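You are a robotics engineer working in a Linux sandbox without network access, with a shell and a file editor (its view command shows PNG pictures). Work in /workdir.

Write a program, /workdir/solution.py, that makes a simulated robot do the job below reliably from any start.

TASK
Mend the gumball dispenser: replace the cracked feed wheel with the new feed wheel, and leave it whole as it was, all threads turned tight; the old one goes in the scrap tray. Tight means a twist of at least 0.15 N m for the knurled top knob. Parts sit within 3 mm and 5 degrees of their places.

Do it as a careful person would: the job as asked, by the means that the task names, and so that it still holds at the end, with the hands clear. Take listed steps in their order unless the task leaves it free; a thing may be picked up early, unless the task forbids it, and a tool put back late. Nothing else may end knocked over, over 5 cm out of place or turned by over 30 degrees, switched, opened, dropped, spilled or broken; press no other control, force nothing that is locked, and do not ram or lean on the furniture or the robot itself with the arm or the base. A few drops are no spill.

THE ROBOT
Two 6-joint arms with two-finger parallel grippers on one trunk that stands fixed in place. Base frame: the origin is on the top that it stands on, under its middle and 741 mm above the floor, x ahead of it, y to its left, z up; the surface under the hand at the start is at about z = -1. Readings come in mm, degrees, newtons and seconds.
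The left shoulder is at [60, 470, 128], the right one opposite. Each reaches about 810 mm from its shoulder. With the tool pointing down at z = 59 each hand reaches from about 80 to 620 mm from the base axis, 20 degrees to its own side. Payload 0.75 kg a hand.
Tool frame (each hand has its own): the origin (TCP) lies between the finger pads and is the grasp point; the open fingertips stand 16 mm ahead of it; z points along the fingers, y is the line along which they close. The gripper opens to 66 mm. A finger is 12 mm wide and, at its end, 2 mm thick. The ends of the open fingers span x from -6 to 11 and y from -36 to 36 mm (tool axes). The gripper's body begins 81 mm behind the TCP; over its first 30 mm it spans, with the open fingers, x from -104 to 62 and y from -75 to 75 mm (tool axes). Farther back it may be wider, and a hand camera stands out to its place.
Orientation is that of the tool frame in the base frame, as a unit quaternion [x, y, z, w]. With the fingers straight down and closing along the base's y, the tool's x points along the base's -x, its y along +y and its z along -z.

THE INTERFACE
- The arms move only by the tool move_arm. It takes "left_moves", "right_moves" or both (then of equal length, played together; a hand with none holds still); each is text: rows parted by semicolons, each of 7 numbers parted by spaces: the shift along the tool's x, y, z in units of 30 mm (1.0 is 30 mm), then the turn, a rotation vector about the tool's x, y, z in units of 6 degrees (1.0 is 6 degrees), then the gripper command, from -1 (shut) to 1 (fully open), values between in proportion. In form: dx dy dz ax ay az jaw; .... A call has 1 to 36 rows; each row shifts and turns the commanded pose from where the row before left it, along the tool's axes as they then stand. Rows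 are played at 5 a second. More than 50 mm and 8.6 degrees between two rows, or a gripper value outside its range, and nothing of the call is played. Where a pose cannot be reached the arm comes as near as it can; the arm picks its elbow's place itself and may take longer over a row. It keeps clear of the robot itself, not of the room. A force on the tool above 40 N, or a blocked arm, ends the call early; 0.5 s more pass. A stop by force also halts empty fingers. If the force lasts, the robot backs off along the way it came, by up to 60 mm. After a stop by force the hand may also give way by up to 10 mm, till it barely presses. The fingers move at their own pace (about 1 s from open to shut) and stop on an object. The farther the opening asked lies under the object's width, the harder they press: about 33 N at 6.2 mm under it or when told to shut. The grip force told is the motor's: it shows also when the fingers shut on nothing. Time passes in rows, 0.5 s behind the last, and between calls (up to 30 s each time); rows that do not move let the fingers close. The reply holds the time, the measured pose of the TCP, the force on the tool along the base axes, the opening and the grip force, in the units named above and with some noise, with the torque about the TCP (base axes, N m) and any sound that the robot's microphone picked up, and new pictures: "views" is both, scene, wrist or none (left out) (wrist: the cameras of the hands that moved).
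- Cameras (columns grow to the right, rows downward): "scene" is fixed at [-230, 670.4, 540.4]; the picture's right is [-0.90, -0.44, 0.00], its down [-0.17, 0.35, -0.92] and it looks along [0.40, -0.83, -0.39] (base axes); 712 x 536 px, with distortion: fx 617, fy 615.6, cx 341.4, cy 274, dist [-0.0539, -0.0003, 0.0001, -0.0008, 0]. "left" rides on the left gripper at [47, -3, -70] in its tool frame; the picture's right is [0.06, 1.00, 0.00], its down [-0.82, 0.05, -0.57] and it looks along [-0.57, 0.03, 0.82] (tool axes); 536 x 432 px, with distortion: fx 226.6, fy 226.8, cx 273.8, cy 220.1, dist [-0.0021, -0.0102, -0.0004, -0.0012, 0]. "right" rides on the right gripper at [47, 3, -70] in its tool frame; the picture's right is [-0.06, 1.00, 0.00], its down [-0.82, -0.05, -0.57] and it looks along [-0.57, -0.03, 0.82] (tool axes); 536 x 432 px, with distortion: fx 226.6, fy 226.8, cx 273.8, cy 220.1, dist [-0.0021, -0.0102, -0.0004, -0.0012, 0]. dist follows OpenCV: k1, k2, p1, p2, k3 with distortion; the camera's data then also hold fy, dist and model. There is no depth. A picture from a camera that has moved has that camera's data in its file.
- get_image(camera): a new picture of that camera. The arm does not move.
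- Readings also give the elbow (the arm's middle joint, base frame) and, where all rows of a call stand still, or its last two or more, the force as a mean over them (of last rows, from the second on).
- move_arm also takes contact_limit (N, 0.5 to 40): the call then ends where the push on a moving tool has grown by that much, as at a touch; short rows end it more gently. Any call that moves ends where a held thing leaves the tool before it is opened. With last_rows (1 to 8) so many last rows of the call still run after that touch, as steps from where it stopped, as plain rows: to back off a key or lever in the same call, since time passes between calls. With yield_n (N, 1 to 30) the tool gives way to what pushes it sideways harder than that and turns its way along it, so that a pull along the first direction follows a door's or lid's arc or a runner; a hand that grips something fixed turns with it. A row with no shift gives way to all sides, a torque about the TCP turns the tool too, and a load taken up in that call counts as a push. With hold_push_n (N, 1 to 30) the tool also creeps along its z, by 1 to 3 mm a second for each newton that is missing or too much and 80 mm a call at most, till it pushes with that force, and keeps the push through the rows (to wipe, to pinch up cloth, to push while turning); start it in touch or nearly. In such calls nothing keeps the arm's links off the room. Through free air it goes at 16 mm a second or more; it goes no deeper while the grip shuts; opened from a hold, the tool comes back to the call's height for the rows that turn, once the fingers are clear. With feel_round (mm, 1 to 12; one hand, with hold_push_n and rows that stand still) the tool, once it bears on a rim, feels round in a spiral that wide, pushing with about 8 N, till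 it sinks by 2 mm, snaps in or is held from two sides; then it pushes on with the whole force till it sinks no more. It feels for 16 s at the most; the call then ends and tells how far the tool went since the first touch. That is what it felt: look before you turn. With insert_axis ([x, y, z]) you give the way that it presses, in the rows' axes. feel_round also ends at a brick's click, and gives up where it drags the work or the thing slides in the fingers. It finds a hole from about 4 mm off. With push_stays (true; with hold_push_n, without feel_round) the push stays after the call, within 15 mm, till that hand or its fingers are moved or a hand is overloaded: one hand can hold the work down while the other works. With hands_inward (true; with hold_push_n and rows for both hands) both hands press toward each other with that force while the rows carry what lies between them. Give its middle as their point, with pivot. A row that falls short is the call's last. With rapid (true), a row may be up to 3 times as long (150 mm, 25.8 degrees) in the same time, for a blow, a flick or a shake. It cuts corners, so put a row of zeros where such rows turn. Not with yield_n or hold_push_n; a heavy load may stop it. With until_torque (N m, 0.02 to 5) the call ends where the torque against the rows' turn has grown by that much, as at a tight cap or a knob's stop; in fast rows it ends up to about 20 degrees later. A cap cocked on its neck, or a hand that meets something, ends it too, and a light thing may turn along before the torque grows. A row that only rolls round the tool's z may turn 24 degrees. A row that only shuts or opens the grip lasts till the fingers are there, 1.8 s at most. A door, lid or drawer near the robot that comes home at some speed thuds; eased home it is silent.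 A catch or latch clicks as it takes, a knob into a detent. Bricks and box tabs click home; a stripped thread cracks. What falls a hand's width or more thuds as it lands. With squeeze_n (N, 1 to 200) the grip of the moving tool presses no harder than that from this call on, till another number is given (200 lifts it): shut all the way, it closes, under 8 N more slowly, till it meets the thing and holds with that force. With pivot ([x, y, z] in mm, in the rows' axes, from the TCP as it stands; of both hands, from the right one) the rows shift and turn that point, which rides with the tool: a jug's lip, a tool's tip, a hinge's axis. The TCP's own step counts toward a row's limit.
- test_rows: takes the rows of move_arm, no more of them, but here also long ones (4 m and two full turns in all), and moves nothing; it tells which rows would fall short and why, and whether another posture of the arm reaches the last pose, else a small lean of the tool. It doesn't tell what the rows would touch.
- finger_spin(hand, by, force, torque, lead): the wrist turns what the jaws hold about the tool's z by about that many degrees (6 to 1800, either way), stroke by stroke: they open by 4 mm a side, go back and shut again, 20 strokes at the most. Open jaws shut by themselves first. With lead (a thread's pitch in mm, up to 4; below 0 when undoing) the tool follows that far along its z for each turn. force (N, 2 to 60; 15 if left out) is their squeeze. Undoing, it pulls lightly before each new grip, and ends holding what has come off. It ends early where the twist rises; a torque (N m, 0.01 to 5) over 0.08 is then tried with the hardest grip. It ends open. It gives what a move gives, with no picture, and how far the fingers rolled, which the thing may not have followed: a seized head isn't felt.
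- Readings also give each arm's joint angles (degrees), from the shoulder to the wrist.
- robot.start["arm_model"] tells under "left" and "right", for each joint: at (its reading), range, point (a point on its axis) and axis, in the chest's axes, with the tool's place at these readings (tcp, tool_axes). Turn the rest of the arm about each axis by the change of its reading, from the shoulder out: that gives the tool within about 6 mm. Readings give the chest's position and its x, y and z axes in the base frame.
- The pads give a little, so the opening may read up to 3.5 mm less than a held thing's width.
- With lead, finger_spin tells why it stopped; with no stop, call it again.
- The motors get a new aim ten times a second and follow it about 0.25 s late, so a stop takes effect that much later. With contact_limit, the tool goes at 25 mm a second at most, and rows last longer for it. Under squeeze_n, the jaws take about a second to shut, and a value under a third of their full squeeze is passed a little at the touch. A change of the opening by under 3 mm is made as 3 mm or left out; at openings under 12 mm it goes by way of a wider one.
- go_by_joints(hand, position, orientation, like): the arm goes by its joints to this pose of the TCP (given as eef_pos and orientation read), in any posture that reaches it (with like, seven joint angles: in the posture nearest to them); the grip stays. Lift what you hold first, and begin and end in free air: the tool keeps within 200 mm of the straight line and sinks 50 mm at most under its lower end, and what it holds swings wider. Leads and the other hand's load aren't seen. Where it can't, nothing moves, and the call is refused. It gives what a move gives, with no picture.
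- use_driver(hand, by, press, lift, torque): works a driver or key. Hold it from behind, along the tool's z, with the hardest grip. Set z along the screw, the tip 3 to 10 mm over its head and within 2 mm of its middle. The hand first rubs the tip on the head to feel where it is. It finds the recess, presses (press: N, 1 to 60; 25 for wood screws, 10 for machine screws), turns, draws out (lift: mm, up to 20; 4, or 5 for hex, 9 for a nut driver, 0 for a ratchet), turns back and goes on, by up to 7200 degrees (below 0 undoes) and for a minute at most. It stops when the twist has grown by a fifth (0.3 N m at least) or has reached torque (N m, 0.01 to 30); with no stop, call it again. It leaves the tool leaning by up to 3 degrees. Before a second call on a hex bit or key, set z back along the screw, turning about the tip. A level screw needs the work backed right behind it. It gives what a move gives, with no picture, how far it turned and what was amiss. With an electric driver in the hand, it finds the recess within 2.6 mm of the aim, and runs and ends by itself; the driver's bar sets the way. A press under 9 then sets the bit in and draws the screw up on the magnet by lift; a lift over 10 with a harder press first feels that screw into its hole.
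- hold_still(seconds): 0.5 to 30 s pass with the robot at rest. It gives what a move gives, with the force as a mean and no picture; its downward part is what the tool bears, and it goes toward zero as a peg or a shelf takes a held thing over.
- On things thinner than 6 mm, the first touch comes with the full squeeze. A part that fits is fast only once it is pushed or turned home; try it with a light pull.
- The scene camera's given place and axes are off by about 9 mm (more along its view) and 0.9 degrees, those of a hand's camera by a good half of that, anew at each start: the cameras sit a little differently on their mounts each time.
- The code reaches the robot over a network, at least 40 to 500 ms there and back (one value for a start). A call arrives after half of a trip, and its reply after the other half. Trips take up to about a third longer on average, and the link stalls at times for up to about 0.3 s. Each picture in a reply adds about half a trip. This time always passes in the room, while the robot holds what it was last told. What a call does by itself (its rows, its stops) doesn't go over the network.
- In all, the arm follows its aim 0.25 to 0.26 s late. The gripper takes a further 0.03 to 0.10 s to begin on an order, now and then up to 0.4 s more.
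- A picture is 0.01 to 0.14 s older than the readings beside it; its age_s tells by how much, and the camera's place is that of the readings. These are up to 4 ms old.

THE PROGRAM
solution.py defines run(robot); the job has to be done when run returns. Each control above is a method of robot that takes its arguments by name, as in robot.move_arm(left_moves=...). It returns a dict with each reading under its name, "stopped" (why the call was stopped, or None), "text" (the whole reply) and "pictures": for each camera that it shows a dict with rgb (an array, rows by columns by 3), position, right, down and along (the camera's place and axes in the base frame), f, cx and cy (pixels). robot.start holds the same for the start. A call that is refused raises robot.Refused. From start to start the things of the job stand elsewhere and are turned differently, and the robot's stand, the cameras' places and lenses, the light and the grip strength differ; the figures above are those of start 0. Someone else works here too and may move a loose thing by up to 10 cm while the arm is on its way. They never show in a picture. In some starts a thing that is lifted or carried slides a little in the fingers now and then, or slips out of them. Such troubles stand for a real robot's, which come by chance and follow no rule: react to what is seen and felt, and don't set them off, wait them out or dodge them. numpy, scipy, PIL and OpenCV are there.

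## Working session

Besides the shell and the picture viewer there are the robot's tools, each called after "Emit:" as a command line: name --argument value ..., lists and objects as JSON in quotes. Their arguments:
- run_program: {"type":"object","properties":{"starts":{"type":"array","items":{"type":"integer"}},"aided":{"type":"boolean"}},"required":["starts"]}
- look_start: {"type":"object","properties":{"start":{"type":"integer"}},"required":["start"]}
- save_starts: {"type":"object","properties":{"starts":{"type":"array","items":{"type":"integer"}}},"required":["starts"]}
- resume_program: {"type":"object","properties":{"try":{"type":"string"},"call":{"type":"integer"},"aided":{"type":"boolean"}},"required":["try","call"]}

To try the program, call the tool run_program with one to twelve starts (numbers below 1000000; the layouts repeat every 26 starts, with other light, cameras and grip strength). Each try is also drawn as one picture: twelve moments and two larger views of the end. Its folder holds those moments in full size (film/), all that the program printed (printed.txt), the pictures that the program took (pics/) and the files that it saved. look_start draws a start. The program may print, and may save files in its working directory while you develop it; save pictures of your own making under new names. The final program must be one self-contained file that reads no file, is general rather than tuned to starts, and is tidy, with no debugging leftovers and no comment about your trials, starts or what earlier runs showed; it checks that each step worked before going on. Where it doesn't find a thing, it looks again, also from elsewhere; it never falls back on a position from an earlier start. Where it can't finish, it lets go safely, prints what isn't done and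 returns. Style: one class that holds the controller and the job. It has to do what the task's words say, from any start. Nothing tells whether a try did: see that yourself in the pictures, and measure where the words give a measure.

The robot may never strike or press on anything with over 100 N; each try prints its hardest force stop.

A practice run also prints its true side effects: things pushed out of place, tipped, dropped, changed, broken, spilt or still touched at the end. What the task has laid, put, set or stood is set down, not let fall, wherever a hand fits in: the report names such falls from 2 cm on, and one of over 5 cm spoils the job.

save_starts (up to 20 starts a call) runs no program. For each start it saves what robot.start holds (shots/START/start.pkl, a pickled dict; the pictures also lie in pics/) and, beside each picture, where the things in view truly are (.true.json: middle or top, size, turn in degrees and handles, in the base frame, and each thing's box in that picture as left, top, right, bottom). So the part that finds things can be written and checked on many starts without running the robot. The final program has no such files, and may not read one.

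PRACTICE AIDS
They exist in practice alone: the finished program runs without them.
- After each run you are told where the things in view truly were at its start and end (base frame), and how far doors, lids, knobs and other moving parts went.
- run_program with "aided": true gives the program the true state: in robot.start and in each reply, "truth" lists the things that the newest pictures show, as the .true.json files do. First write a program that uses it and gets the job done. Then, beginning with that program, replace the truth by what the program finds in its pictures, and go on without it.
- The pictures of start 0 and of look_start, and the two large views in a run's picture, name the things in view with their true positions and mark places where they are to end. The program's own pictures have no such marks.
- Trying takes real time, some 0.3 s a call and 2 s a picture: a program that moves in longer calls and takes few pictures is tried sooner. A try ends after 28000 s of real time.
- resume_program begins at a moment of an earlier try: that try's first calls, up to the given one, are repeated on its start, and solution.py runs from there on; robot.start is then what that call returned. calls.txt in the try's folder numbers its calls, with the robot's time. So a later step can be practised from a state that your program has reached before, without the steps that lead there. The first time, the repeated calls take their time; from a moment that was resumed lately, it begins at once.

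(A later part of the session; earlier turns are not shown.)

```bash
cd /workdir && cat src/3vis.py src/4parts.py
```

```text
# ------------------------------------------------------------------- fitting shapes to pictures


@dataclass
class Shape:
    """A turned part, told by radius and height over its foot."""
    section: np.ndarray  # its opaque cross-section
    rings: list  # (r, z) edges, the plainest first
    walls: list = ()  # (r, z0, z1) upright cylinders
    holes: list = ()  # (distance, bearing, r, z) off-centre circles
    bars: list = ()  # (r, x0, x1, y, z) level cylinders
    ball: tuple = ()  # (r, z of its middle, z0, z1)
    sides: tuple = (0, 0)  # half lengths of straight pieces that make the rings rounded rectangles
    period: int = 0  # the turn after which it looks the same, or 0 if it is round

    def body(self):
        return replace(self, holes=(), bars=())

    def marks(self):
        return replace(self, rings=(), walls=(), ball=())


def solid(*outlines):
    """A cross-section at four cells to the mm, from polygons of (r, z)."""
    section = np.zeros((1200, 320), np.uint8)
    for polygon in outlines:
        cv2.fillPoly(section, [np.round((np.array(polygon) + [0, 20]) * 4).astype(np.int32)], 1)
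    return cv2.erode(section, np.ones((3, 3))) > 0


def circle(middle, radius, first=(1, 0, 0), second=(0, 1, 0)):
    angle = np.linspace(0, 2 * np.pi, int(12 + 2.2 * radius), endpoint=False)[:, None]
    return (middle + radius * (np.cos(angle) * first + np.sin(angle) * second),
            np.cos(angle) * second - np.sin(angle) * first)


def ring(shape, radius, z):
    points, along = circle(z * UP, radius)
    edges = [(points + np.sign(points + 1e-6) * [*shape.sides, 0], along)]
    for axis, side in itertools.product((0, 1), (-1, 1)):
        ticks = np.arange(-shape.sides[axis], shape.sides[axis], 2.5)[:, None] * np.eye(3)[axis]
        out = side * (shape.sides[1 - axis] + radius) * np.eye(3)[1 - axis]
        edges.append((z * UP + out + ticks, np.tile(np.eye(3)[axis], (len(ticks), 1))))
    return tuple(map(np.vstack, zip(*edges)))


def flanks(start, end, radius, eye):
    """The two edges that a cylinder shows."""
    length, along = np.linalg.norm(end - start), unit(end - start)
    toward = eye - start - along * (along @ (eye - start))
    share = min(radius / np.linalg.norm(toward), 1)
    line = start + np.linspace(1, length - 1, min(30, int(length / 1.3)))[:, None] * along
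    sideways = np.sqrt(1 - share ** 2) * np.cross(along, unit(toward))
    return [(line + radius * (share * unit(toward) + side * sideways), np.tile(along, (len(line), 1)))
            for side in (-1, 1)]


def outline(shape, eye):
    """Points and directions of the edges that show from `eye`, all in the part's frame."""
    edges = [ring(shape, r, z) for r, z in shape.rings]
    edges += [circle(far * heading(angle) + z * UP, r) for far, angle, r, z in shape.holes]
    for r, low, high in shape.walls:
        edges += flanks(low * UP, high * UP, r, eye)
    for r, near, far, y, z in shape.bars:
        edges += flanks(np.array([near, y, z]), np.array([far, y, z]), r, eye)
    if shape.ball:
        r, z, low, high = shape.ball
        toward = eye - z * UP
        share, level = r * r / (toward @ toward), unit(np.cross(toward, UP))
        if share < 1:
            points, along = circle(z * UP + share * toward, r * np.sqrt(1 - share), level, np.cross(level, unit(toward)))
            keep = (points[:, 2] > low) & (points[:, 2] < high)
            edges.append((points[keep], along[keep]))
    points, along = map(np.vstack, zip(*edges))
    ray = points[:, None] + unit(eye - points)[:, None] * (np.linspace(0.8, 11, 60) ** 2)[:, None]
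    hidden = shape.section[np.clip((ray[..., 2] + 20) * 4 + 0.5, 0, 1199).astype(int),
                           np.minimum(np.hypot(ray[..., 0], ray[..., 1]) * 4 + 0.5, 319).astype(int)].any(axis=1)
    return points[~hidden], along[~hidden]


def shape_mask(shape, picture, camera, place, axes):
    """The pixels that a shape covers, unless it is of glass."""
    mask = np.zeros(picture["rgb"].shape[:2], np.uint8)
    if shape.section.any():
        points = np.vstack([ring(shape, r, z)[0] for r, z in shape.rings])
        cv2.fillConvexPoly(mask, cv2.convexHull(project(picture, camera, place + points @ axes.T).astype(np.int32)), 1)
    return ndimage.binary_dilation(mask, iterations=5)


def edge_grain(image):
    """Direction of the edges as a doubled angle, of length near 1 where they are clear."""
    dx, dy = (cv2.Sobel(image, -1, *order, scale=1 / 8) for order in ((1, 0), (0, 1)))
    xx, yy, xy = (dx * dx).sum(axis=2), (dy * dy).sum(axis=2), (dx * dy).sum(axis=2)
    return np.dstack([xx - yy, 2 * xy]) / (xx + yy + 40)[..., None]


def make_view(picture, camera, blocked):
    """A picture with its camera, its usable pixels and the direction of its edges."""
    image = cv2.GaussianBlur(picture["rgb"].astype(np.float32), (0, 0), 0.7)
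    usable = np.pad(~blocked[3:-3, 3:-3], 3).astype(np.float32)
    return SimpleNamespace(picture=picture, camera=camera, image=image, usable=usable,
                           grain=edge_grain(image) * usable[..., None])


def seen_edges(shape, view, place, axes):
    """The shape's visible edge points (part frame), their pixels, and their normals in the picture."""
    points, along = outline(shape, (view.camera[0] - place) @ axes)
    pixels = project(view.picture, view.camera, place + points @ axes.T)
    along = project(view.picture, view.camera, place + (points + 0.1 * along) @ axes.T) - pixels
    return points, pixels, unit(along[:, ::-1] * [1, -1] + 1e-9)


def edge_scores(shape, views, place, axes, shifts=np.zeros((1, 3)), least_points=1):
    """How well (up to 1) the pictures show the shape's edges, for each shift of its place."""
    total, count, wanted = 0, 0, 0
    for view in views:
        points, _, normal = seen_edges(shape, view, place, axes)
        pixels = project(view.picture, view.camera, place + points @ axes.T + shifts[:, None])
        doubled = np.c_[normal[:, 0] ** 2 - normal[:, 1] ** 2, 2 * normal[:, 0] * normal[:, 1]]
        total = total + (sample(view.grain, pixels) * doubled).sum(axis=(1, 2))
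        count = count + sample(view.usable, pixels).sum(axis=1)
        wanted += len(points)
    return total / np.maximum(count, 0.3 * wanted + least_points)


def grid(*spans):
    """All shifts for per-axis (reach, step)."""
    ticks = [np.arange(-round(reach / step), round(reach / step) + 1) * step for reach, step in spans]
    return np.stack(np.meshgrid(*ticks, indexing="ij"), -1).reshape(-1, len(spans)).astype(float)


def edge_offsets(view, pixels, normal, reach):
    """Distance along each normal to the likeliest edge, and a weight for it."""
    steps = np.arange(-reach - 1.5, reach + 1.6, 0.5)
    line = pixels[:, None] + normal[:, None] * steps[:, None]
    sideways = (normal[:, ::-1] * [1, -1])[:, None]
    colours = sum(sample(view.image, line + k * sideways) for k in (-1, 0, 1)) / 3
    light = colours ** 2 / (2 * colours.mean(axis=(1, 2), keepdims=True) + 1)  # blur is even in linear light
    change, steps = np.linalg.norm(light[:, 2:] - light[:, :-2], axis=2), steps[2:-2]
    before, here, after = change[:, :-2], change[:, 1:-1], change[:, 2:]
    merit = (here >= before) * (here > after) * here / (here + 12) * np.exp(-(steps / reach) ** 2)
    best = (np.arange(len(pixels)), merit.argmax(axis=1))
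    before, here, after = before[best], here[best], after[best]
    offset = steps[best[1]] + 0.25 * (before - after) / np.minimum(before - 2 * here + after, -1e-6)
    usable = sample(view.usable, line).min(axis=1) > 0.5
    return np.clip(offset, -reach, reach), usable * (merit[best] > 0) * here ** 2 / (here ** 2 + 60)


def fit(shape, views, place, axes, spread, reaches=(5, 4, 3, 2, 2, 1.5, 1.5)):
    """Pull a pose onto the pictures' edges. `spread`: how far each shift and turn may be off."""
    def posed(change):
        return place + change[:3], turn(change[3:]) @ axes

    shape = replace(shape, bars=())  # their glints would mislead
    change, stiffness = np.zeros(6), np.diag(1 / np.maximum(spread, 1e-4))
    for reach in reaches:
        rows, wanted = [stiffness], [-stiffness @ change]
        for view in views:
            points, pixels, normal = seen_edges(shape, view, *posed(change))
            offset, weight = edge_offsets(view, pixels, normal, reach)
            weight = weight / (1 + (offset / (0.5 * reach)) ** 2)

            def across(trial):
                at, turned = posed(trial)
                return (project(view.picture, view.camera, at + points @ turned.T) * normal).sum(axis=1)

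            rows.append(slopes(across, change)[1] * weight[:, None])
            wanted.append(offset * weight)
        change = change + np.linalg.lstsq(np.vstack(rows), np.concatenate(wanted), rcond=None)[0]
    return posed(change)


def match(shape, views, place, axes, reach=9.0, rise=2.0):
    """The best upright pose of a shape near a guess, with its score."""
    shifts = grid((reach, 1.5), (reach, 1.5), (rise, 2))
    place = place + shifts[edge_scores(shape.body(), views, place, axes, shifts).argmax()]
    spread = [9, 9, max(rise, 0.3), 0, 0, 5]
    place, axes = fit(shape.body(), views, place, axes, spread)
    if shape.holes:
        turns = about_z(np.arange(0, shape.period, 2.0)) @ axes
        votes = [edge_scores(shape.marks(), views, place, turned, least_points=1000)[0] for turned in turns]
        axes = axes if votes[0] > 0.85 * max(votes) else turns[np.argmax(votes)]
        place, axes = fit(shape, views, place, axes, spread, reaches=(4, 3, 2, 1.5, 1.5))
    return SimpleNamespace(place=place, axes=axes, score=edge_scores(shape, views, place, axes)[0])


# ------------------------------------------------------------------------- the table seen from above

CELL = 2.0
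PLAN = np.stack(np.meshgrid(np.arange(-160, 680, CELL), np.arange(-660, 660, CELL), [0.0], indexing="ij"), -1)[:, :, 0]


def on_plan(values, places):
    """Values of a map at places."""
    cells = np.clip((places[..., :2] - PLAN[0, 0, :2]) / CELL + 0.5, 0, np.subtract(values.shape, 1)).astype(int)
    return values[cells[..., 0], cells[..., 1]]


def plan_view(view, z):
    """A picture laid out on the level plane at height z, and the cells that it covers."""
    coarse = project(view.picture, view.camera, PLAN[::4, ::4] + [1.5 * CELL, 1.5 * CELL, z])
    pixels = cv2.resize(coarse.astype(np.float32), PLAN.shape[1::-1])
    return cv2.remap(view.image, pixels, None, cv2.INTER_LINEAR), cv2.remap(view.usable, pixels, None, 0) > 0.5


def likely_poses(shape, views, z, allowed, count=5):
    """Upright poses at height z, within the allowed cells, where the shape's plainest ring shows best."""
    radius, height = shape.rings[0]
    grain, seen = 0, 0
    for view in views:
        image, covered = plan_view(view, z + height)
        grain = grain + edge_grain(cv2.GaussianBlur(image, (0, 0), 0.8) / 2) @ [1, 1j] * covered
        seen = seen + covered
    grain = grain / (seen + 0.25 * len(views))
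    turns = about_z(np.arange(0, shape.period, 6.0) if any(shape.sides) else np.zeros(1))
    points, along = ring(shape, radius, 0)
    votes = []
    for axes in turns:
        kernel = np.zeros((101, 101), complex)
        rows, columns = np.round(50 - (points @ axes.T)[:, :2] / CELL).astype(int).T
        np.add.at(kernel, (rows, columns), ((along @ axes.T)[:, :2] @ [1, 1j]) ** 2)
        votes.append(signal.fftconvolve(grain, kernel, "same").real * allowed)
    best, poses = np.max(votes, axis=0), []
    for _ in range(count):
        cell = np.unravel_index(best.argmax(), best.shape)
        poses.append((PLAN[cell] + z * UP, turns[np.argmax([vote[cell] for vote in votes])]))
        best[apart(PLAN, PLAN[cell]) < 9] = 0
    return poses


def find(shape, views, heights, allowed):
    """The best match of a shape that stands anywhere in the allowed cells."""
    shifts = grid((4, 2), (4, 2), (0, 1))
    poses = [pose for z in heights for pose in likely_poses(shape, views, z, allowed)]
    poses.sort(key=lambda pose: -edge_scores(shape.body(), views, *pose, shifts).max())
    return max((match(shape, views, *pose, reach=4.5) for pose in poses[:3]), key=lambda found: found.score)


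def shared_grain(images, masks):
    """The cells where the masked parts of several plan views show the same fine pattern."""
    def blur(values, sigma):
        return cv2.GaussianBlur(np.asarray(values, np.float32), (0, 0), sigma)

    total, squares = 0, 0
    for image, mask in zip(images, masks):
        mask = ndimage.binary_erosion(mask, iterations=2)
        shade = np.log(image[..., 2] + 12) * mask
        pattern = (blur(shade, 1) / (blur(mask, 1) + 1e-6) - blur(shade, 4) / (blur(mask, 4) + 1e-6)) * mask
        pattern /= np.sqrt(blur(pattern ** 2, 3) + 0.004 ** 2)
        total, squares = total + pattern, squares + pattern ** 2
    return blur(total ** 2 - squares, 4) > 2 + 0.8 * blur(squares, 4)


def bare_table(views, z):
    """The cells where several pictures agree on the table's grain and colour."""
    images, covers = zip(*(plan_view(view, z) for view in views))
    tints = [np.log(image[..., :2] + 12) - np.log(image[..., 2:] + 12) for image in images]
    flat = shared_grain(images, covers) & (apart(PLAN, [100, 0]) < 300)
    usual = np.median(np.vstack([tint[covered & flat] for tint, covered in zip(tints, covers)]), axis=0)
    masks = []
    for tint, covered in zip(tints, covers):
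        strength = tint @ usual / (usual @ usual)
        off_hue = np.linalg.norm(tint - strength[..., None] * usual, axis=2)
        masks.append(covered & (abs(strength - 1.3) < 0.85) & (off_hue < 0.12))
    return shared_grain(images, masks)


# ----------------------------------------------------------------------------------- the parts


def tube(inner, outer, low, high):
    return [(inner, low), (outer, low), (outer, high), (inner, high)]


LID_BODY = [(0, 0), (40.4, 0), (40.4, 8), (28, 14), (13, 18), (13, 30), (0, 30)]
KNOB_BODY = [(0, 0), (12, 0), (14, 2), (14, 14), (11, 17.7), (0, 18)]
BASE_BODY = [tube(0, 43, 60, 88), tube(41, 43, 88, 102), tube(0, 3, 88, 228)]
ROD = [(3, 122, 170), (3, 170, 216)]
POCKETS, BRISTLES = (0, 120, 240), np.arange(-2, 3) * 3.75
SHAPES = {
    "top": Shape(solid(LID_BODY, np.add(KNOB_BODY, [0, 30])), [(40.45, 8.1), (40.3, 0), (14, 44.1), (11, 47.7)],
                 [(13, 18, 30)]),
    "capped lid": Shape(solid(LID_BODY, tube(0, 15, 30, 54)), [(40.45, 8.1), (40.3, 0), (13, 18.2)], [(13, 18, 30)]),
    "lid": Shape(solid(LID_BODY), [(40.45, 8.1), (40.3, 0), (13, 18.2), (13, 30)], [(13, 18, 30)]),
    "knob": Shape(solid(KNOB_BODY), [(13.95, 13.9), (11.05, 17.6), (13.95, 2)], [(13.95, 2, 14)]),
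    "globe": Shape(solid(), [(36.3, 108), (32.8, 108), (44.8, 0), (48.7, 0)], ball=(60.9, 52.2, 22, 88)),
    "seated globe": Shape(solid(tube(0, 43, 0, 8), tube(41, 43, 0, 14), tube(0, 15, 0, 30), tube(0, 3, 0, 140)),
                          [(36.3, 108), (32.8, 108), (41, 14)], [(3, 34, 82), (3, 82, 128)], ball=(60.9, 52.2, 30, 88)),
    "plate": Shape(solid(tube(0, 38.7, 0, 2), tube(0, 14.9, 0, 18)),
                   [(38.72, 2.1), (38.72, 0), (14.9, 2.1), (14.9, 18), (11.17, 18)], [(14.9, 2, 18)],
                   [(26.4, 180, 9.47, 2.1)], [(1.1, 17.5, 35.5, y, 3.2) for y in BRISTLES], period=360),
    "wheel": Shape(solid(tube(0, 38.66, 1, 8), tube(0, 9.9, 0, 30)),
                   [(38.66, 8), (38.66, 1), (9.9, 8), (9.9, 29.9), (3.8, 29.9)], [(9.9, 8, 30)],
                   [(24.4, angle, 11.44, 8) for angle in POCKETS], period=120),
    "base": Shape(solid(*BASE_BODY), [(42.5, 102.5), (41, 102), (41, 88), (43.4, 88.8)], ROD,
                  [(25, -2.2, 11.68, 88.2)], period=360),
    "base with wheel": Shape(solid(*BASE_BODY, tube(0, 38.66, 88, 96), tube(0, 9.9, 88, 118)),
                             [(42.5, 102.5), (41, 102), (38.66, 96), (9.9, 117.9), (43.4, 88.8)],
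                             ROD + [(9.9, 96, 118)], [(24.4, angle, 11.44, 96) for angle in POCKETS], period=120),
    "base with plate": Shape(solid(*BASE_BODY, tube(0, 38.7, 88, 98), tube(0, 14.9, 88, 114), tube(0, 9.9, 88, 118)),
                             [(42.5, 102.5), (41, 102), (38.72, 98.1), (14.9, 114), (43.4, 88.8)],
                             ROD + [(14.9, 98, 114)], [(26.4, 180, 9.47, 98.1)],
                             [(1.1, 17.5, 35.5, y, 99.2) for y in BRISTLES], period=360),
    "tray": Shape(solid(), [(14.7, 28)], sides=(60, 45), period=180),
}


@dataclass
class Part:
    """How a part sits on the dispenser and how it is held. Heights count from its foot."""
    shape: str
    radius: float
    height: float
    seat: float  # height of its foot over the table when it is in place
    entry: float  # how far over the seat it has to find its way in
    shown_as: tuple  # the dispenser's look while this is the top part, and that shape's height
    period: int  # the turn after which it fits again
    tilts: tuple  # tilts of the tool that hold it well
    least_tilt: int  # the tilt at which the gripper clears the rod
    floor: float  # height of the fingertips
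    pinch: tuple  # the point of the tool that lies on its axis
    width: float  # the opening that holds it
    loose: float  # the opening that lets go
    checks: tuple = ()  # heights over the seat at which it is gauged again, as the rod may twist it in the fingers
    firm: float = 0  # the opening to ask for; the globe is held by spreading the fingers in its neck


WHEEL = Part("wheel", radius=39, height=30, seat=88, entry=141, shown_as=("base with wheel", 0), period=120,
             tilts=(40, 35, 45, 15, 0, -15), least_tilt=35, floor=13.5, pinch=(3, 0, 9), width=18.5, loose=34,
             checks=(115, 12))
PARTS = {
    "cracked wheel": WHEEL,
    "new wheel": WHEEL,
    "plate": Part("plate", radius=39, height=18, seat=96, entry=22, shown_as=("base with plate", 0), period=360,
                  tilts=(40, 35, 45, 15, 0), least_tilt=35, floor=7.5, pinch=(3, 0, 9), width=28.7, loose=42),
    "globe": Part("globe", radius=62, height=108, seat=88, entry=15, shown_as=("seated globe", 88), period=360,
                  tilts=(20, 10, 30), least_tilt=10, floor=93, pinch=(3.3, 0, 3), width=48.3, loose=36, firm=66),
    "lid": Part("lid", radius=41, height=30, seat=190, entry=39, shown_as=("lid", 190), period=360,
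                tilts=(10, 20, 0, 30), least_tilt=0, floor=20.5, pinch=(3, 0, 11), width=24.8, loose=42,
                checks=(12,)),
    "knob": Part("knob", radius=15, height=18, seat=225.5, entry=4, shown_as=("capped lid", 190), period=10,
                 tilts=(0, 10, 20, 30), least_tilt=0, floor=2, pinch=(2, 0, 9), width=27.4, loose=42),
}
ROD_TIP, ROD_GAP = 229, 16  # height of the rod, and the room that a carried part keeps over it
THREAD_TURNS, THREAD_PITCH = 6, 1
KNOB_GRIP, KNOB_PUSH = 237, 10  # height of the TCP on the knob, and the push (N) that keeps the base from turning
# Twists in N m, with about 0.08 of friction in them: the knob bears on the lid, is tight, is tight with a margin.
SNUG, TIGHT, WELL_TIGHT = 0.17, 0.26, 0.33
TRAY_FLOOR = 4
AZIMUTHS = np.arange(0, 360, 10)


def grasp_pose(part, foot, azimuth, tilt):
    """The tool's pose that holds a part standing at `foot`."""
    plain = tool_axes(0, tilt)
    lowest = min(plain[2] @ corner for corner in ([-6, 0, 16], [11, 0, 16]))
    return foot + (part.floor - lowest) * UP - (plain[0] @ part.pinch) * heading(azimuth), tool_axes(azimuth, tilt)


def carry_costs(start, end):
    """From costs by grip and azimuth at both ends, those by turn on the way, grip and first azimuth."""
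    return np.stack([start + np.roll(end, -steps, axis=-1) for steps in range(len(AZIMUTHS))], axis=-3)
```

```bash
cd /workdir && cat src/6arm.py
```

```text
# Poses from which a hand surveys the table, given for the right one:
# bearing from the shoulder, distance, and the tool's azimuth, tilt and roll.
SURVEY = [(5, 240, 5, 0, 0), (35, 220, 35, 0, 0), (65, 160, 65, 0, 0), (95, 150, 95, 0, 0), (85, 290, 85, 5, 45),
          (75, 370, 35, 40, 0), (60, 390, 60, 55, 0), (42, 370, 85, 48, 0), (60, 350, 60, 25, 0),
          (55, 340, 55, 5, -50), (40, 380, 70, 15, 0), (25, 300, 85, 20, 0)]
SURVEY_HEIGHT = 325
# Balls that cover the gripper, fingertips first: x, y, z in the tool frame, and radius.
HAND_BALLS = [(2, -20, 0, 17), (2, 20, 0, 17), (0, -25, -50, 26), (0, 25, -50, 26), (-10, -50, -105, 28),
              (-10, 50, -105, 28), (42, 0, -90, 22), (-95, 0, -117, 28), (-55, 0, -125, 25), (0, 0, -150, 38)]
# Upright cylinders that cover the mast's foot and the arms' bases: x, y, radius, height.
ROBOT_BLOCKS = [(0, 0, 54, 60), (0, 0, 35, 115), (60, 470, 78, 170), (60, -470, 78, 170),
                (-60, 470, 85, 85), (-60, -470, 85, 85)]
MAST_LEAN = np.array([-0.35, 0, 0])
# What covers the table and is no part of the job is taken for a card this high that leans away.
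WALL_HEIGHT, WALL_LEAN = 275, np.array([0.25, 0, 0])
HOVER = 70  # how far behind a grasp the tool stands to look
# Where to try next when a part does not find its way in.
PECKS = np.vstack([np.zeros(3), 1.6 * heading(np.array([0, 180, 90, 270])), 3 * heading(np.arange(30, 360, 60))])
TRIES = 4
SURE = 0.4  # the least score at which a shape counts as seen


def survey_pose(hand, toward, distance, azimuth, tilt, roll):
    mirror = -SIDE[hand]
    return (SHOULDER[hand] * [1, 1, 0] + distance * heading(mirror * toward) + SURVEY_HEIGHT * UP,
            tool_axes(mirror * azimuth, tilt, mirror * roll))


class Mishap(Exception):
    """A step went wrong and may be tried again."""


class GumballRepair:
    """The controller of the two arms and the job."""

    def __init__(self, robot):
        self.robot = robot
        self.reading = robot.start
        self.arms = {hand: SimpleNamespace(calibration=np.zeros(12), shift=np.zeros(3), nominal=None, opening=66.0)
                     for hand in HANDS}
        self.worker = None  # the hand that is at work
        self.held = None  # the part in it, and its pose in the tool frame
        self.things = {}  # where each thing was last seen: the place of its foot, and its yaw
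        self.stack = ["cracked wheel", "plate", "globe", "lid", "knob"]
        self.table = 0.0
        self.floor_gap = self.wall_gap = None  # maps of the distance to what isn't bare table
        for hand in HANDS:
            self.anchor(hand)

    # ------------------------------------------------------------------------------ arm control

    def joints(self, hand):
        return read_joints(self.reading, hand) + self.arms[hand].calibration[:6]

    def pose(self, hand):
        place, axes = forward(hand, self.joints(hand))
        return place + self.arms[hand].shift, axes

    def angles_for(self, hand, place, axes):
        return inverse(hand, place - self.arms[hand].shift, axes)

    def aim_for(self, hand, q):
        """The pose to ask for so that the soft joints end at q, against friction, weight and the wanted push."""
        arm = self.arms[hand]
        lift = slopes(lambda angles: np.mean(arm_points(hand, angles)[1:3], axis=0), q)[1][2]
        lead = arm.bias + arm.way * DEAD_BAND + lift * (SAG - np.degrees(arm.push / 1000) / STIFFNESS)
        return forward(hand, q - arm.calibration[:6] + lead)

    def anchor(self, hand):
        """Rows build on the robot's own aim, which isn't known at the start or after a stop: set it."""
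        arm = self.arms[hand]
        arm.goal, arm.way, arm.bias, arm.push = self.joints(hand), np.zeros(6), np.zeros(6), 0
        place, axes = arm.aim = self.aim_for(hand, arm.goal)
        with suppress(self.robot.Refused):
            self.reading = self.robot.go_by_joints(hand=hand, position=place.tolist(),
                                                   orientation=Rotation.from_matrix(axes).as_quat().tolist(),
                                                   like=list(self.reading[hand + "_joint angles"]))

    def send(self, rows, **options):
        try:
            self.reading = self.robot.move_arm(**{hand + "_moves": ";".join(rows[hand]) for hand in rows}, **options)
            trouble = self.reading["stopped"] or "out of reach" in self.reading["text"] and "out of reach"
        except self.robot.Refused as refusal:
            trouble = repr(refusal)
        if trouble:
            for hand in rows:
                self.anchor(hand)
            raise Mishap(f"the arm stopped short: {trouble}")

    def rows_for(self, hand, path):
        arm, rows = self.arms[hand], []
        for q in path:
            arm.way = np.where(np.abs(q - arm.goal) > 0.02, np.sign(q - arm.goal), arm.way)
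            arm.goal = q
            place, axes = self.aim_for(hand, q)
            row = np.r_[(place - arm.aim[0]) @ arm.aim[1] / 30, turn_vector(arm.aim[1].T @ axes) / 6,
                        arm.opening / 33 - 1]
            rows.append(" ".join(f"{value:.6f}" for value in row))
            arm.aim = place, axes
        return rows

    def play(self, paths, free=True, **options):
        """Play joint paths of equal length. In free air, each joint's lag is learnt on the way."""
        for first in range(0, len(next(iter(paths.values()))), 36):
            before = {hand: self.arms[hand].goal for hand in paths}
            self.send({hand: self.rows_for(hand, path[first:first + 36]) for hand, path in paths.items()}, **options)
            for hand in paths:
                arm = self.arms[hand]
                arm.bias += 0.7 * free * (np.abs(arm.goal - before[hand]) > 0.02) * (arm.goal - self.joints(hand))

    def swing(self, goals):
        count = max(len(swing_path(hand, self.arms[hand].goal, goal)) for hand, goal in goals.items())
        self.play({hand: swing_path(hand, self.arms[hand].goal, goal, count) for hand, goal in goals.items()})

    def line(self, hand, place, axes, step=12.0, **options):
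        """Move the tool straight, by `step` a row."""
        arm = self.arms[hand]
        self.play({hand: line_path(hand, arm.goal, place - arm.shift, axes, step)}, **options)

    def settle(self, hand, place, axes, level=0.5, height=0.8, tries=12):
        """Nudge the joints till the tool is at a pose, sparing those that stick and jump."""
        arm = self.arms[hand]
        bias_limits = arm.bias - 0.3 - DEAD_BAND / 2, arm.bias + 0.3 + DEAD_BAND / 2

        def misses(q):
            at, turned = forward(hand, q)
            return np.r_[(at + arm.shift - place) / [level, level, height], turn_vector(turned @ axes.T) / 0.9]

        for _ in range(tries):
            q = self.joints(hand)
            miss, jacobian = slopes(misses, q)
            if max(np.hypot(*miss[:2]), abs(miss[2]), np.linalg.norm(miss[3:])) < 1:
                return True
            for moving in ([0, 3, 4, 5], [0, 2, 3, 4, 5], [0, 1, 2, 3, 4, 5]):
                change = np.zeros(6)
                change[moving] = -np.linalg.lstsq(jacobian[:, moving], miss, rcond=None)[0]
                if np.linalg.norm(miss + jacobian @ change) < 0.75:
                    break
            nudged = np.abs(change) > 0.03
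            target = np.where(nudged, q + change, arm.goal)
            arm.goal = np.where(nudged, q, arm.goal)
            self.play({hand: [target]})
            arm.bias = np.clip(arm.bias, *bias_limits)
        return False

    def lower(self, hand, place, axes, slack):
        """Lower the tool till it is held up or `slack` under a place; gives its height over that place."""
        step = 0.9 + 0.0054 * apart(place, SHOULDER[hand])  # the farther out, the softer the arm
        height = self.pose(hand)[0][2] - place[2]
        reached = [np.inf, height]
        while reached[-1] > -slack:
            height -= step
            self.line(hand, place + height * UP, axes, free=False)
            reached.append(self.pose(hand)[0][2] - place[2])
            if reached[-3] - reached[-1] < 0.7 * step < (reached[-1] - height) / 2:
                self.line(hand, place + (reached[-1] - step / 2) * UP, axes, free=False)
                break
        return reached[-1]

    def press(self, hand, push):
        """Bear straight down with a force on what the hand grips."""
        arm = self.arms[hand]
        arm.goal, arm.push = self.joints(hand), push
        arm.way = np.array([0, 1, 1, 0, 0, 0]) * bool(push)
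        arm.bias = np.zeros(6)
        self.play({hand: [arm.goal]})

    def roll(self, hand, angle, step=20.0):
        """Turn the last joint alone to an angle; gives the twist that it is left with."""
        arm = self.arms[hand]
        change = angle - arm.goal[5]
        count = int(abs(change) / step) + 1
        self.send({hand: [f"0 0 0 0 0 {change / count / 6:.6f} {arm.opening / 33 - 1:.6f}"] * count})
        arm.aim, arm.goal = (arm.aim[0], arm.aim[1] @ about_z(change)), np.r_[arm.goal[:5], angle]
        return STIFFNESS[5] * (inverse(hand, *arm.aim) - read_joints(self.reading, hand))[5]

    def set_opening(self, hand, opening):
        self.arms[hand].opening = opening
        self.play({hand: [self.arms[hand].goal]})

    # ----------------------------------------------------------------------------------- seeing

    def snap(self, hands):
        self.play({hand: [self.arms[hand].goal] for hand in hands}, views="wrist")
        return {hand: SimpleNamespace(picture=self.reading["pictures"][hand], q=read_joints(self.reading, hand),
                                      width=self.reading[hand + "_width"]) for hand in hands}

    def view_of(self, hand, shot, load=None):
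        arm = self.arms[hand]
        place, axes = hand_camera(hand, shot.q, arm.nominal, arm.calibration)
        mount = camera_mount(arm.nominal, arm.calibration)
        hidden = finger_mask(shot.picture, mount, shot.width)
        if load:
            hidden |= shape_mask(SHAPES[PARTS[load.name].shape], shot.picture, mount, load.place, load.axes)
        return make_view(shot.picture, (place + arm.shift, axes), hidden)

    def look(self, hand, past_load=True):
        return self.view_of(hand, self.snap([hand])[hand], past_load and self.held)

    def calibrate_hand(self, hand, shots):
        arm, mounts = self.arms[hand], []
        for shot in shots:
            (place, axes), camera = forward(hand, shot.q), told_camera(shot.picture)
            mounts.append(np.r_[(camera[0] - place) @ axes, turn_vector(axes.T @ camera[1])])
        mount = np.mean(mounts, axis=0)
        arm.nominal = mount[:3], turn(mount[3:])
        calibration, agreeing = calibrate(hand, shots, arm.nominal, *find_fingers([s.picture for s in shots]))
        if agreeing < 200:
            raise Mishap(f"the {hand} hand's camera could not be calibrated")
        arm.goal = arm.goal + (calibration - arm.calibration)[:6]
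        arm.calibration, arm.shift = calibration, np.zeros(3)

    def survey(self):
        shots = []
        for stop in SURVEY:
            self.swing({hand: self.angles_for(hand, *survey_pose(hand, *stop)) for hand in HANDS})
            shots.append(self.snap(HANDS))
        return {hand: [pair[hand] for pair in shots] for hand in HANDS}
```

```bash
cd /workdir && cat src/7room.py
```

```text
    def take_stock(self):
        """Calibrate both hands, and find the dispenser, the new wheel, the tray and the bare table."""
        def views(hand):
            return [self.view_of(hand, shot) for shot in shots[hand]]

        def seek(shape, heights, allowed):
            found = {hand: find(SHAPES[shape], views(hand), heights, allowed) for hand in HANDS}
            best = max(found.values(), key=lambda each: each.score)
            if best.score < SURE:
                raise Mishap(f"the {shape} was not found")
            return {hand: found[hand] for hand in sorted(HANDS, key=lambda hand: -found[hand].score)
                    if apart(found[hand].place, best.place) < 45}

        def best_of(found):
            hand, best = next(iter(found.items()))
            arm = self.arms[hand]
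            return SimpleNamespace(place=swung(hand, best.place, waists[hand]) + arm.shift,
                                   yaw=bearing(best.axes[:, 0]) + waists[hand])

        shots = self.survey()
        for hand in HANDS:
            self.calibrate_hand(hand, shots[hand])
        rise = PARTS["lid"].seat * UP
        tops = seek("top", rise[2] + np.arange(-15, 16, 6), apart(PLAN, [150, 0]) < 450)
        base = next(iter(tops.values())).place - rise
        wheels, trays = (seek(shape, [base[2]], apart(PLAN, base) > 80) for shape in ("wheel", "tray"))
        waists = self.align_hands([found for found in (tops, tops, wheels, trays) if len(found) == 2])
        self.things = {name: SimpleNamespace(yaw=0.0) for name in ["base", *self.stack]}
        self.things.update({"new wheel": best_of(wheels), "tray": best_of(trays)})
        self.note("base", best_of(tops).place - rise)
        self.table = self.things["base"].place[2]
        self.map_table(*(bare_table(views(hand), self.table) for hand in HANDS))

    def align_hands(self, sightings):
        """Turn and shift each arm's frame so that both see things at the same places; gives the turns."""
        def misses(changes):
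            left, right = ([swung(hand, found[hand].place, change[0]) + change[1:] for found in sightings]
                           for hand, change in zip(HANDS, changes.reshape(2, 4)))
            return np.r_[np.subtract(left, right).ravel() / 2, changes / np.tile([1, 3, 3, 3], 2)]

        miss, jacobian = slopes(misses, np.zeros(8))
        changes = -np.linalg.lstsq(jacobian, miss, rcond=None)[0].reshape(2, 4)
        for hand, change in zip(HANDS, changes):
            arm = self.arms[hand]
            arm.calibration[0] += change[0]
            arm.goal, arm.shift = arm.goal + [change[0], 0, 0, 0, 0, 0], change[1:]
        return dict(zip(HANDS, changes[:, 0]))

    def note(self, name, place, turned=0):
        """Note where a thing is now; the parts on the base go with it."""
        self.things[name].place = place
        self.things[name].yaw += turned
        if name == "base":
            for part in self.stack:
                self.note(part, place + PARTS[part].seat * UP, turned)

    # ------------------------------------------------------------------------------ keeping clear

    def map_table(self, left, right):
        """Near a wall only the hand of that side is trusted, as the other one sees in under it."""
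        def distance_to(cells):
            return CELL * ndimage.distance_transform_edt(~cells)

        def wide_parts(cells, radius, growth):
            return distance_to(distance_to(~cells) > radius) <= radius + growth

        def walls_round(bare):
            unknown = ~wide_parts(bare, 22, 0) & (PLAN[..., 0] > 185)  # ahead of the arms' base plates
            for x, y, radius, _ in self.blocks():
                unknown &= apart(PLAN, [x, y]) > radius + 25
            return wide_parts(unknown, 20, 12)

        bare = np.where(PLAN[..., 1] > 0, left, right) | (left | right) & (distance_to(walls_round(left | right)) > 140)
        walls = walls_round(bare)
        self.floor_gap = distance_to(~wide_parts(np.pad(bare[1:-1, 1:-1], 1), 22, -8))
        self.wall_gap = distance_to(walls) - distance_to(~walls)

    def blocks(self):
        """Upright cylinders that cover the known things: x, y, radius, height."""
        sizes = {"base": [(74, 88), (44, 103), (4, ROD_TIP)], "tray": [(92, 28)]}
        for name, part in PARTS.items():
            if not (self.held and self.held.name == name):
                sizes[name] = [(part.radius, part.height + part.seat * (name in self.stack))]
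        return ROBOT_BLOCKS + [(*self.things[name].place[:2], *size) for name in sizes for size in sizes[name]]

    def clearance(self, hand, q, at_work=None):
        """The gap round the arm and its load, for any array of joint angles.

        The table and what stands at the place `at_work` don't count when that is given.
        """
        elbow, wrist, place, axes = arm_points(hand, q)
        probes = [(place + axes @ point, radius, radius) for *point, radius in HAND_BALLS]
        probes += [(wrist + share * (elbow - wrist), 36, 36) for share in (0, 0.2, 0.4, 0.7)]
        if self.held:
            probes.append((place + axes @ self.held.place, PARTS[self.held.name].radius, 0))
        blocks, gaps = np.array(self.blocks()), []
        ignored = 0 if at_work is None else 1000 * (apart(at_work[..., None, :], blocks) < 10)
        for point, radius, depth in probes:
            point = point + self.arms[hand].shift
            height = point[..., 2:] - depth - self.table
            sideways = apart(point[..., None, :], blocks) - blocks[:, 2] - radius
            gaps.append((np.maximum(sideways, height - blocks[:, 3]) + ignored).min(axis=-1))
            to_wall = on_plan(self.wall_gap, point - WALL_LEAN * np.minimum(height, WALL_HEIGHT))
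            gaps.append(np.maximum(to_wall - radius, height[..., 0] - WALL_HEIGHT))
            gaps.append(apart(point, MAST_LEAN * np.maximum(point[..., 2:] - 100, 0)) - 19 - radius)
            if at_work is None:
                gaps.append(height[..., 0])
        return np.min(gaps, axis=0)

    def strain(self, hand, q, at_work=None):
        """How awkward or cramped postures are; infinite where they can't be taken."""
        margin = joint_margin(q)
        able, gap = margin > 1, np.zeros(margin.shape)
        work = None if at_work is None else np.broadcast_to(at_work, q.shape[:-1] + (3,))[able]
        gap[able] = self.clearance(hand, q[able], work)
        reach = apart(forward(hand, q)[0], SHOULDER[hand])
        cost = (8 / np.maximum(margin, 1) + (reach / 430) ** 3 + np.exp((42 - q[..., 2]) / 8) + (q[..., 3] / 65) ** 2
                + np.exp((25 - gap) / 10))
        return np.where(gap > 0, cost, np.inf)

    def travel(self, hand, place, axes):
        """Go to a pose by the clearest of several ways: up, across and down."""
        def rise(q, level):
            at, turned = forward(hand, q)
            path = np.vstack([q, line_path(hand, q, at + max(self.table + level - at[2], 0) * UP, turned, 16)])
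            return path[np.logical_and.accumulate(joint_margin(path) >= min(joint_margin(q), 0))]

        goal, ways = self.angles_for(hand, place, axes), []
        for level in (0, 120, 180, 240, 290, 330, 370, 410, 440):
            up, down = rise(self.arms[hand].goal, level), rise(goal, level)
            middle = (up[-1] + down[-1]) / 2
            drawn_in = inverse(hand, SHOULDER[hand] * [1, 1, 0] + 230 * heading(middle[0]) + max(level, 120) * UP,
                               tool_axes(middle[0], 15, middle[5]))
            for stops in ([up[-1], down[-1]], [up[-1], drawn_in, down[-1]]):
                across = [swing_path(hand, a, b) for a, b in zip(stops, stops[1:])]
                path = np.vstack([up[1:], *across, down[::-1], goal, goal])
                gaps = self.clearance(hand, path)
                ways.append((np.exp((30 - gaps) / 8).sum() + 0.3 * len(path), gaps, path))
        _, gaps, path = min(ways, key=lambda way: way[0])
        if joint_margin(goal) < -1 or gaps.min() < min(gaps[0], gaps[-1], 5) - 5:
            raise Mishap("there is no clear way for the arm")
        self.play({hand: path})

    def park(self, hand):
        place, axes = survey_pose(hand, *SURVEY[0])
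        if np.linalg.norm(self.pose(hand)[0] - place) > 30:
            self.travel(hand, place, axes)

    def call_on(self, hand):
        """Only one arm works at a time; the other waits at its side of the table."""
        self.park(HANDS[1 - HANDS.index(hand)])
        self.worker = hand

    # ---------------------------------------------------------------------------------- planning

    def free_spots(self, name):
        """Places on the table for a part, and how much it would be in the way at each."""
        part, spots = PARTS[name], PLAN[::14, ::14].reshape(-1, 3) + self.table * UP
        blocks = np.array(self.blocks())
        gaps = apart(spots[:, None], blocks) - blocks[:, 2] - part.radius
        room = on_plan(self.floor_gap, spots) - part.radius
        costs = (np.exp(-gaps / 55) @ (1 + (part.height + np.minimum(blocks[:, 3], 110)) / 35)
                 + 6 * np.exp(-room / 25) + 5 * np.exp((part.radius - on_plan(self.wall_gap, spots)) / 50))
        free = (room > 20) & (gaps.min(axis=1) > 25)
        return spots[free], costs[free]

    def grasp_costs(self, part, feet, grips, turned=0):
        """The strain of holding and lifting a part, by place, grip (hand and tilt) and azimuth."""
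        feet, costs = np.reshape(feet, (-1, 1, 3)), []
        on_rod = apart(feet, self.things["base"].place) < 10
        lift = np.where(on_rod, ROD_TIP + ROD_GAP - part.seat, 45)[..., None] * UP
        for hand, tilt in grips:
            place, axes = grasp_pose(part, feet, AZIMUTHS + turned, tilt)
            cost = self.strain(hand, self.angles_for(hand, np.array([place, place + lift]), axes), feet).max(axis=0)
            barred = on_rod & (tilt < part.least_tilt) | (SIDE[hand] * feet[..., 1] < -220)
            costs.append(np.where(barred, np.inf, cost + 0.25 * part.tilts.index(tilt)))
        return np.stack(costs, axis=1).astype(np.float32)

    def plan(self, name, target):
        """The next carry that brings a part "aside", to the "tray" or to its "seat", maybe by way of the table."""
        part, thing = PARTS[name], self.things[name]
        grips = list(itertools.product(HANDS, part.tilts))
        spots, crowding = self.free_spots(name)
        here, there = self.grasp_costs(part, thing.place, grips), self.grasp_costs(part, spots, grips)
        costs, turned = carry_costs(here, there) + crowding[:, None, None, None], 0
        costs += (abs(wrap(AZIMUTHS)) / 400 + apart(spots, thing.place)[:, None] / 500)[..., None, None]
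        if target != "aside":
            goal, period = self.things["tray"].place + TRAY_FLOOR * UP, 10
            if target == "seat":
                goal, period = self.things["base"].place + part.seat * UP, part.period
                turned = self.home_yaw(name) - thing.yaw
            at_goal = self.grasp_costs(part, goal, grips, turned)
            if name == "plate":  # its turn shows best when the collar doesn't hide its window
                at_goal += 4 * (abs(wrap(AZIMUTHS - thing.yaw)) > 145)
            onward = carry_costs(there, at_goal).min(axis=(-2, -1))
            fitting = np.where((AZIMUTHS[:, None] + AZIMUTHS) % period == 0, 0, np.inf)
            costs += (onward[:, None] + fitting).min(axis=-1)[..., None, None]
            direct = carry_costs(here, at_goal) + fitting[0, :, None, None]
            if direct.min() <= costs.min():
                costs, spots = direct, [goal]
            else:
                target, turned = "aside", 0
        if not np.isfinite(costs).any():
            raise Mishap(f"neither hand can carry the {name}")
        spot, steps, grip, azimuth = np.unravel_index(costs.argmin(), costs.shape)
        return SimpleNamespace(hand=grips[grip][0], tilt=grips[grip][1], azimuth=AZIMUTHS[azimuth], target=target,
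                               place=spots[spot], yaw=thing.yaw + turned + AZIMUTHS[steps], cost=costs.min())
```

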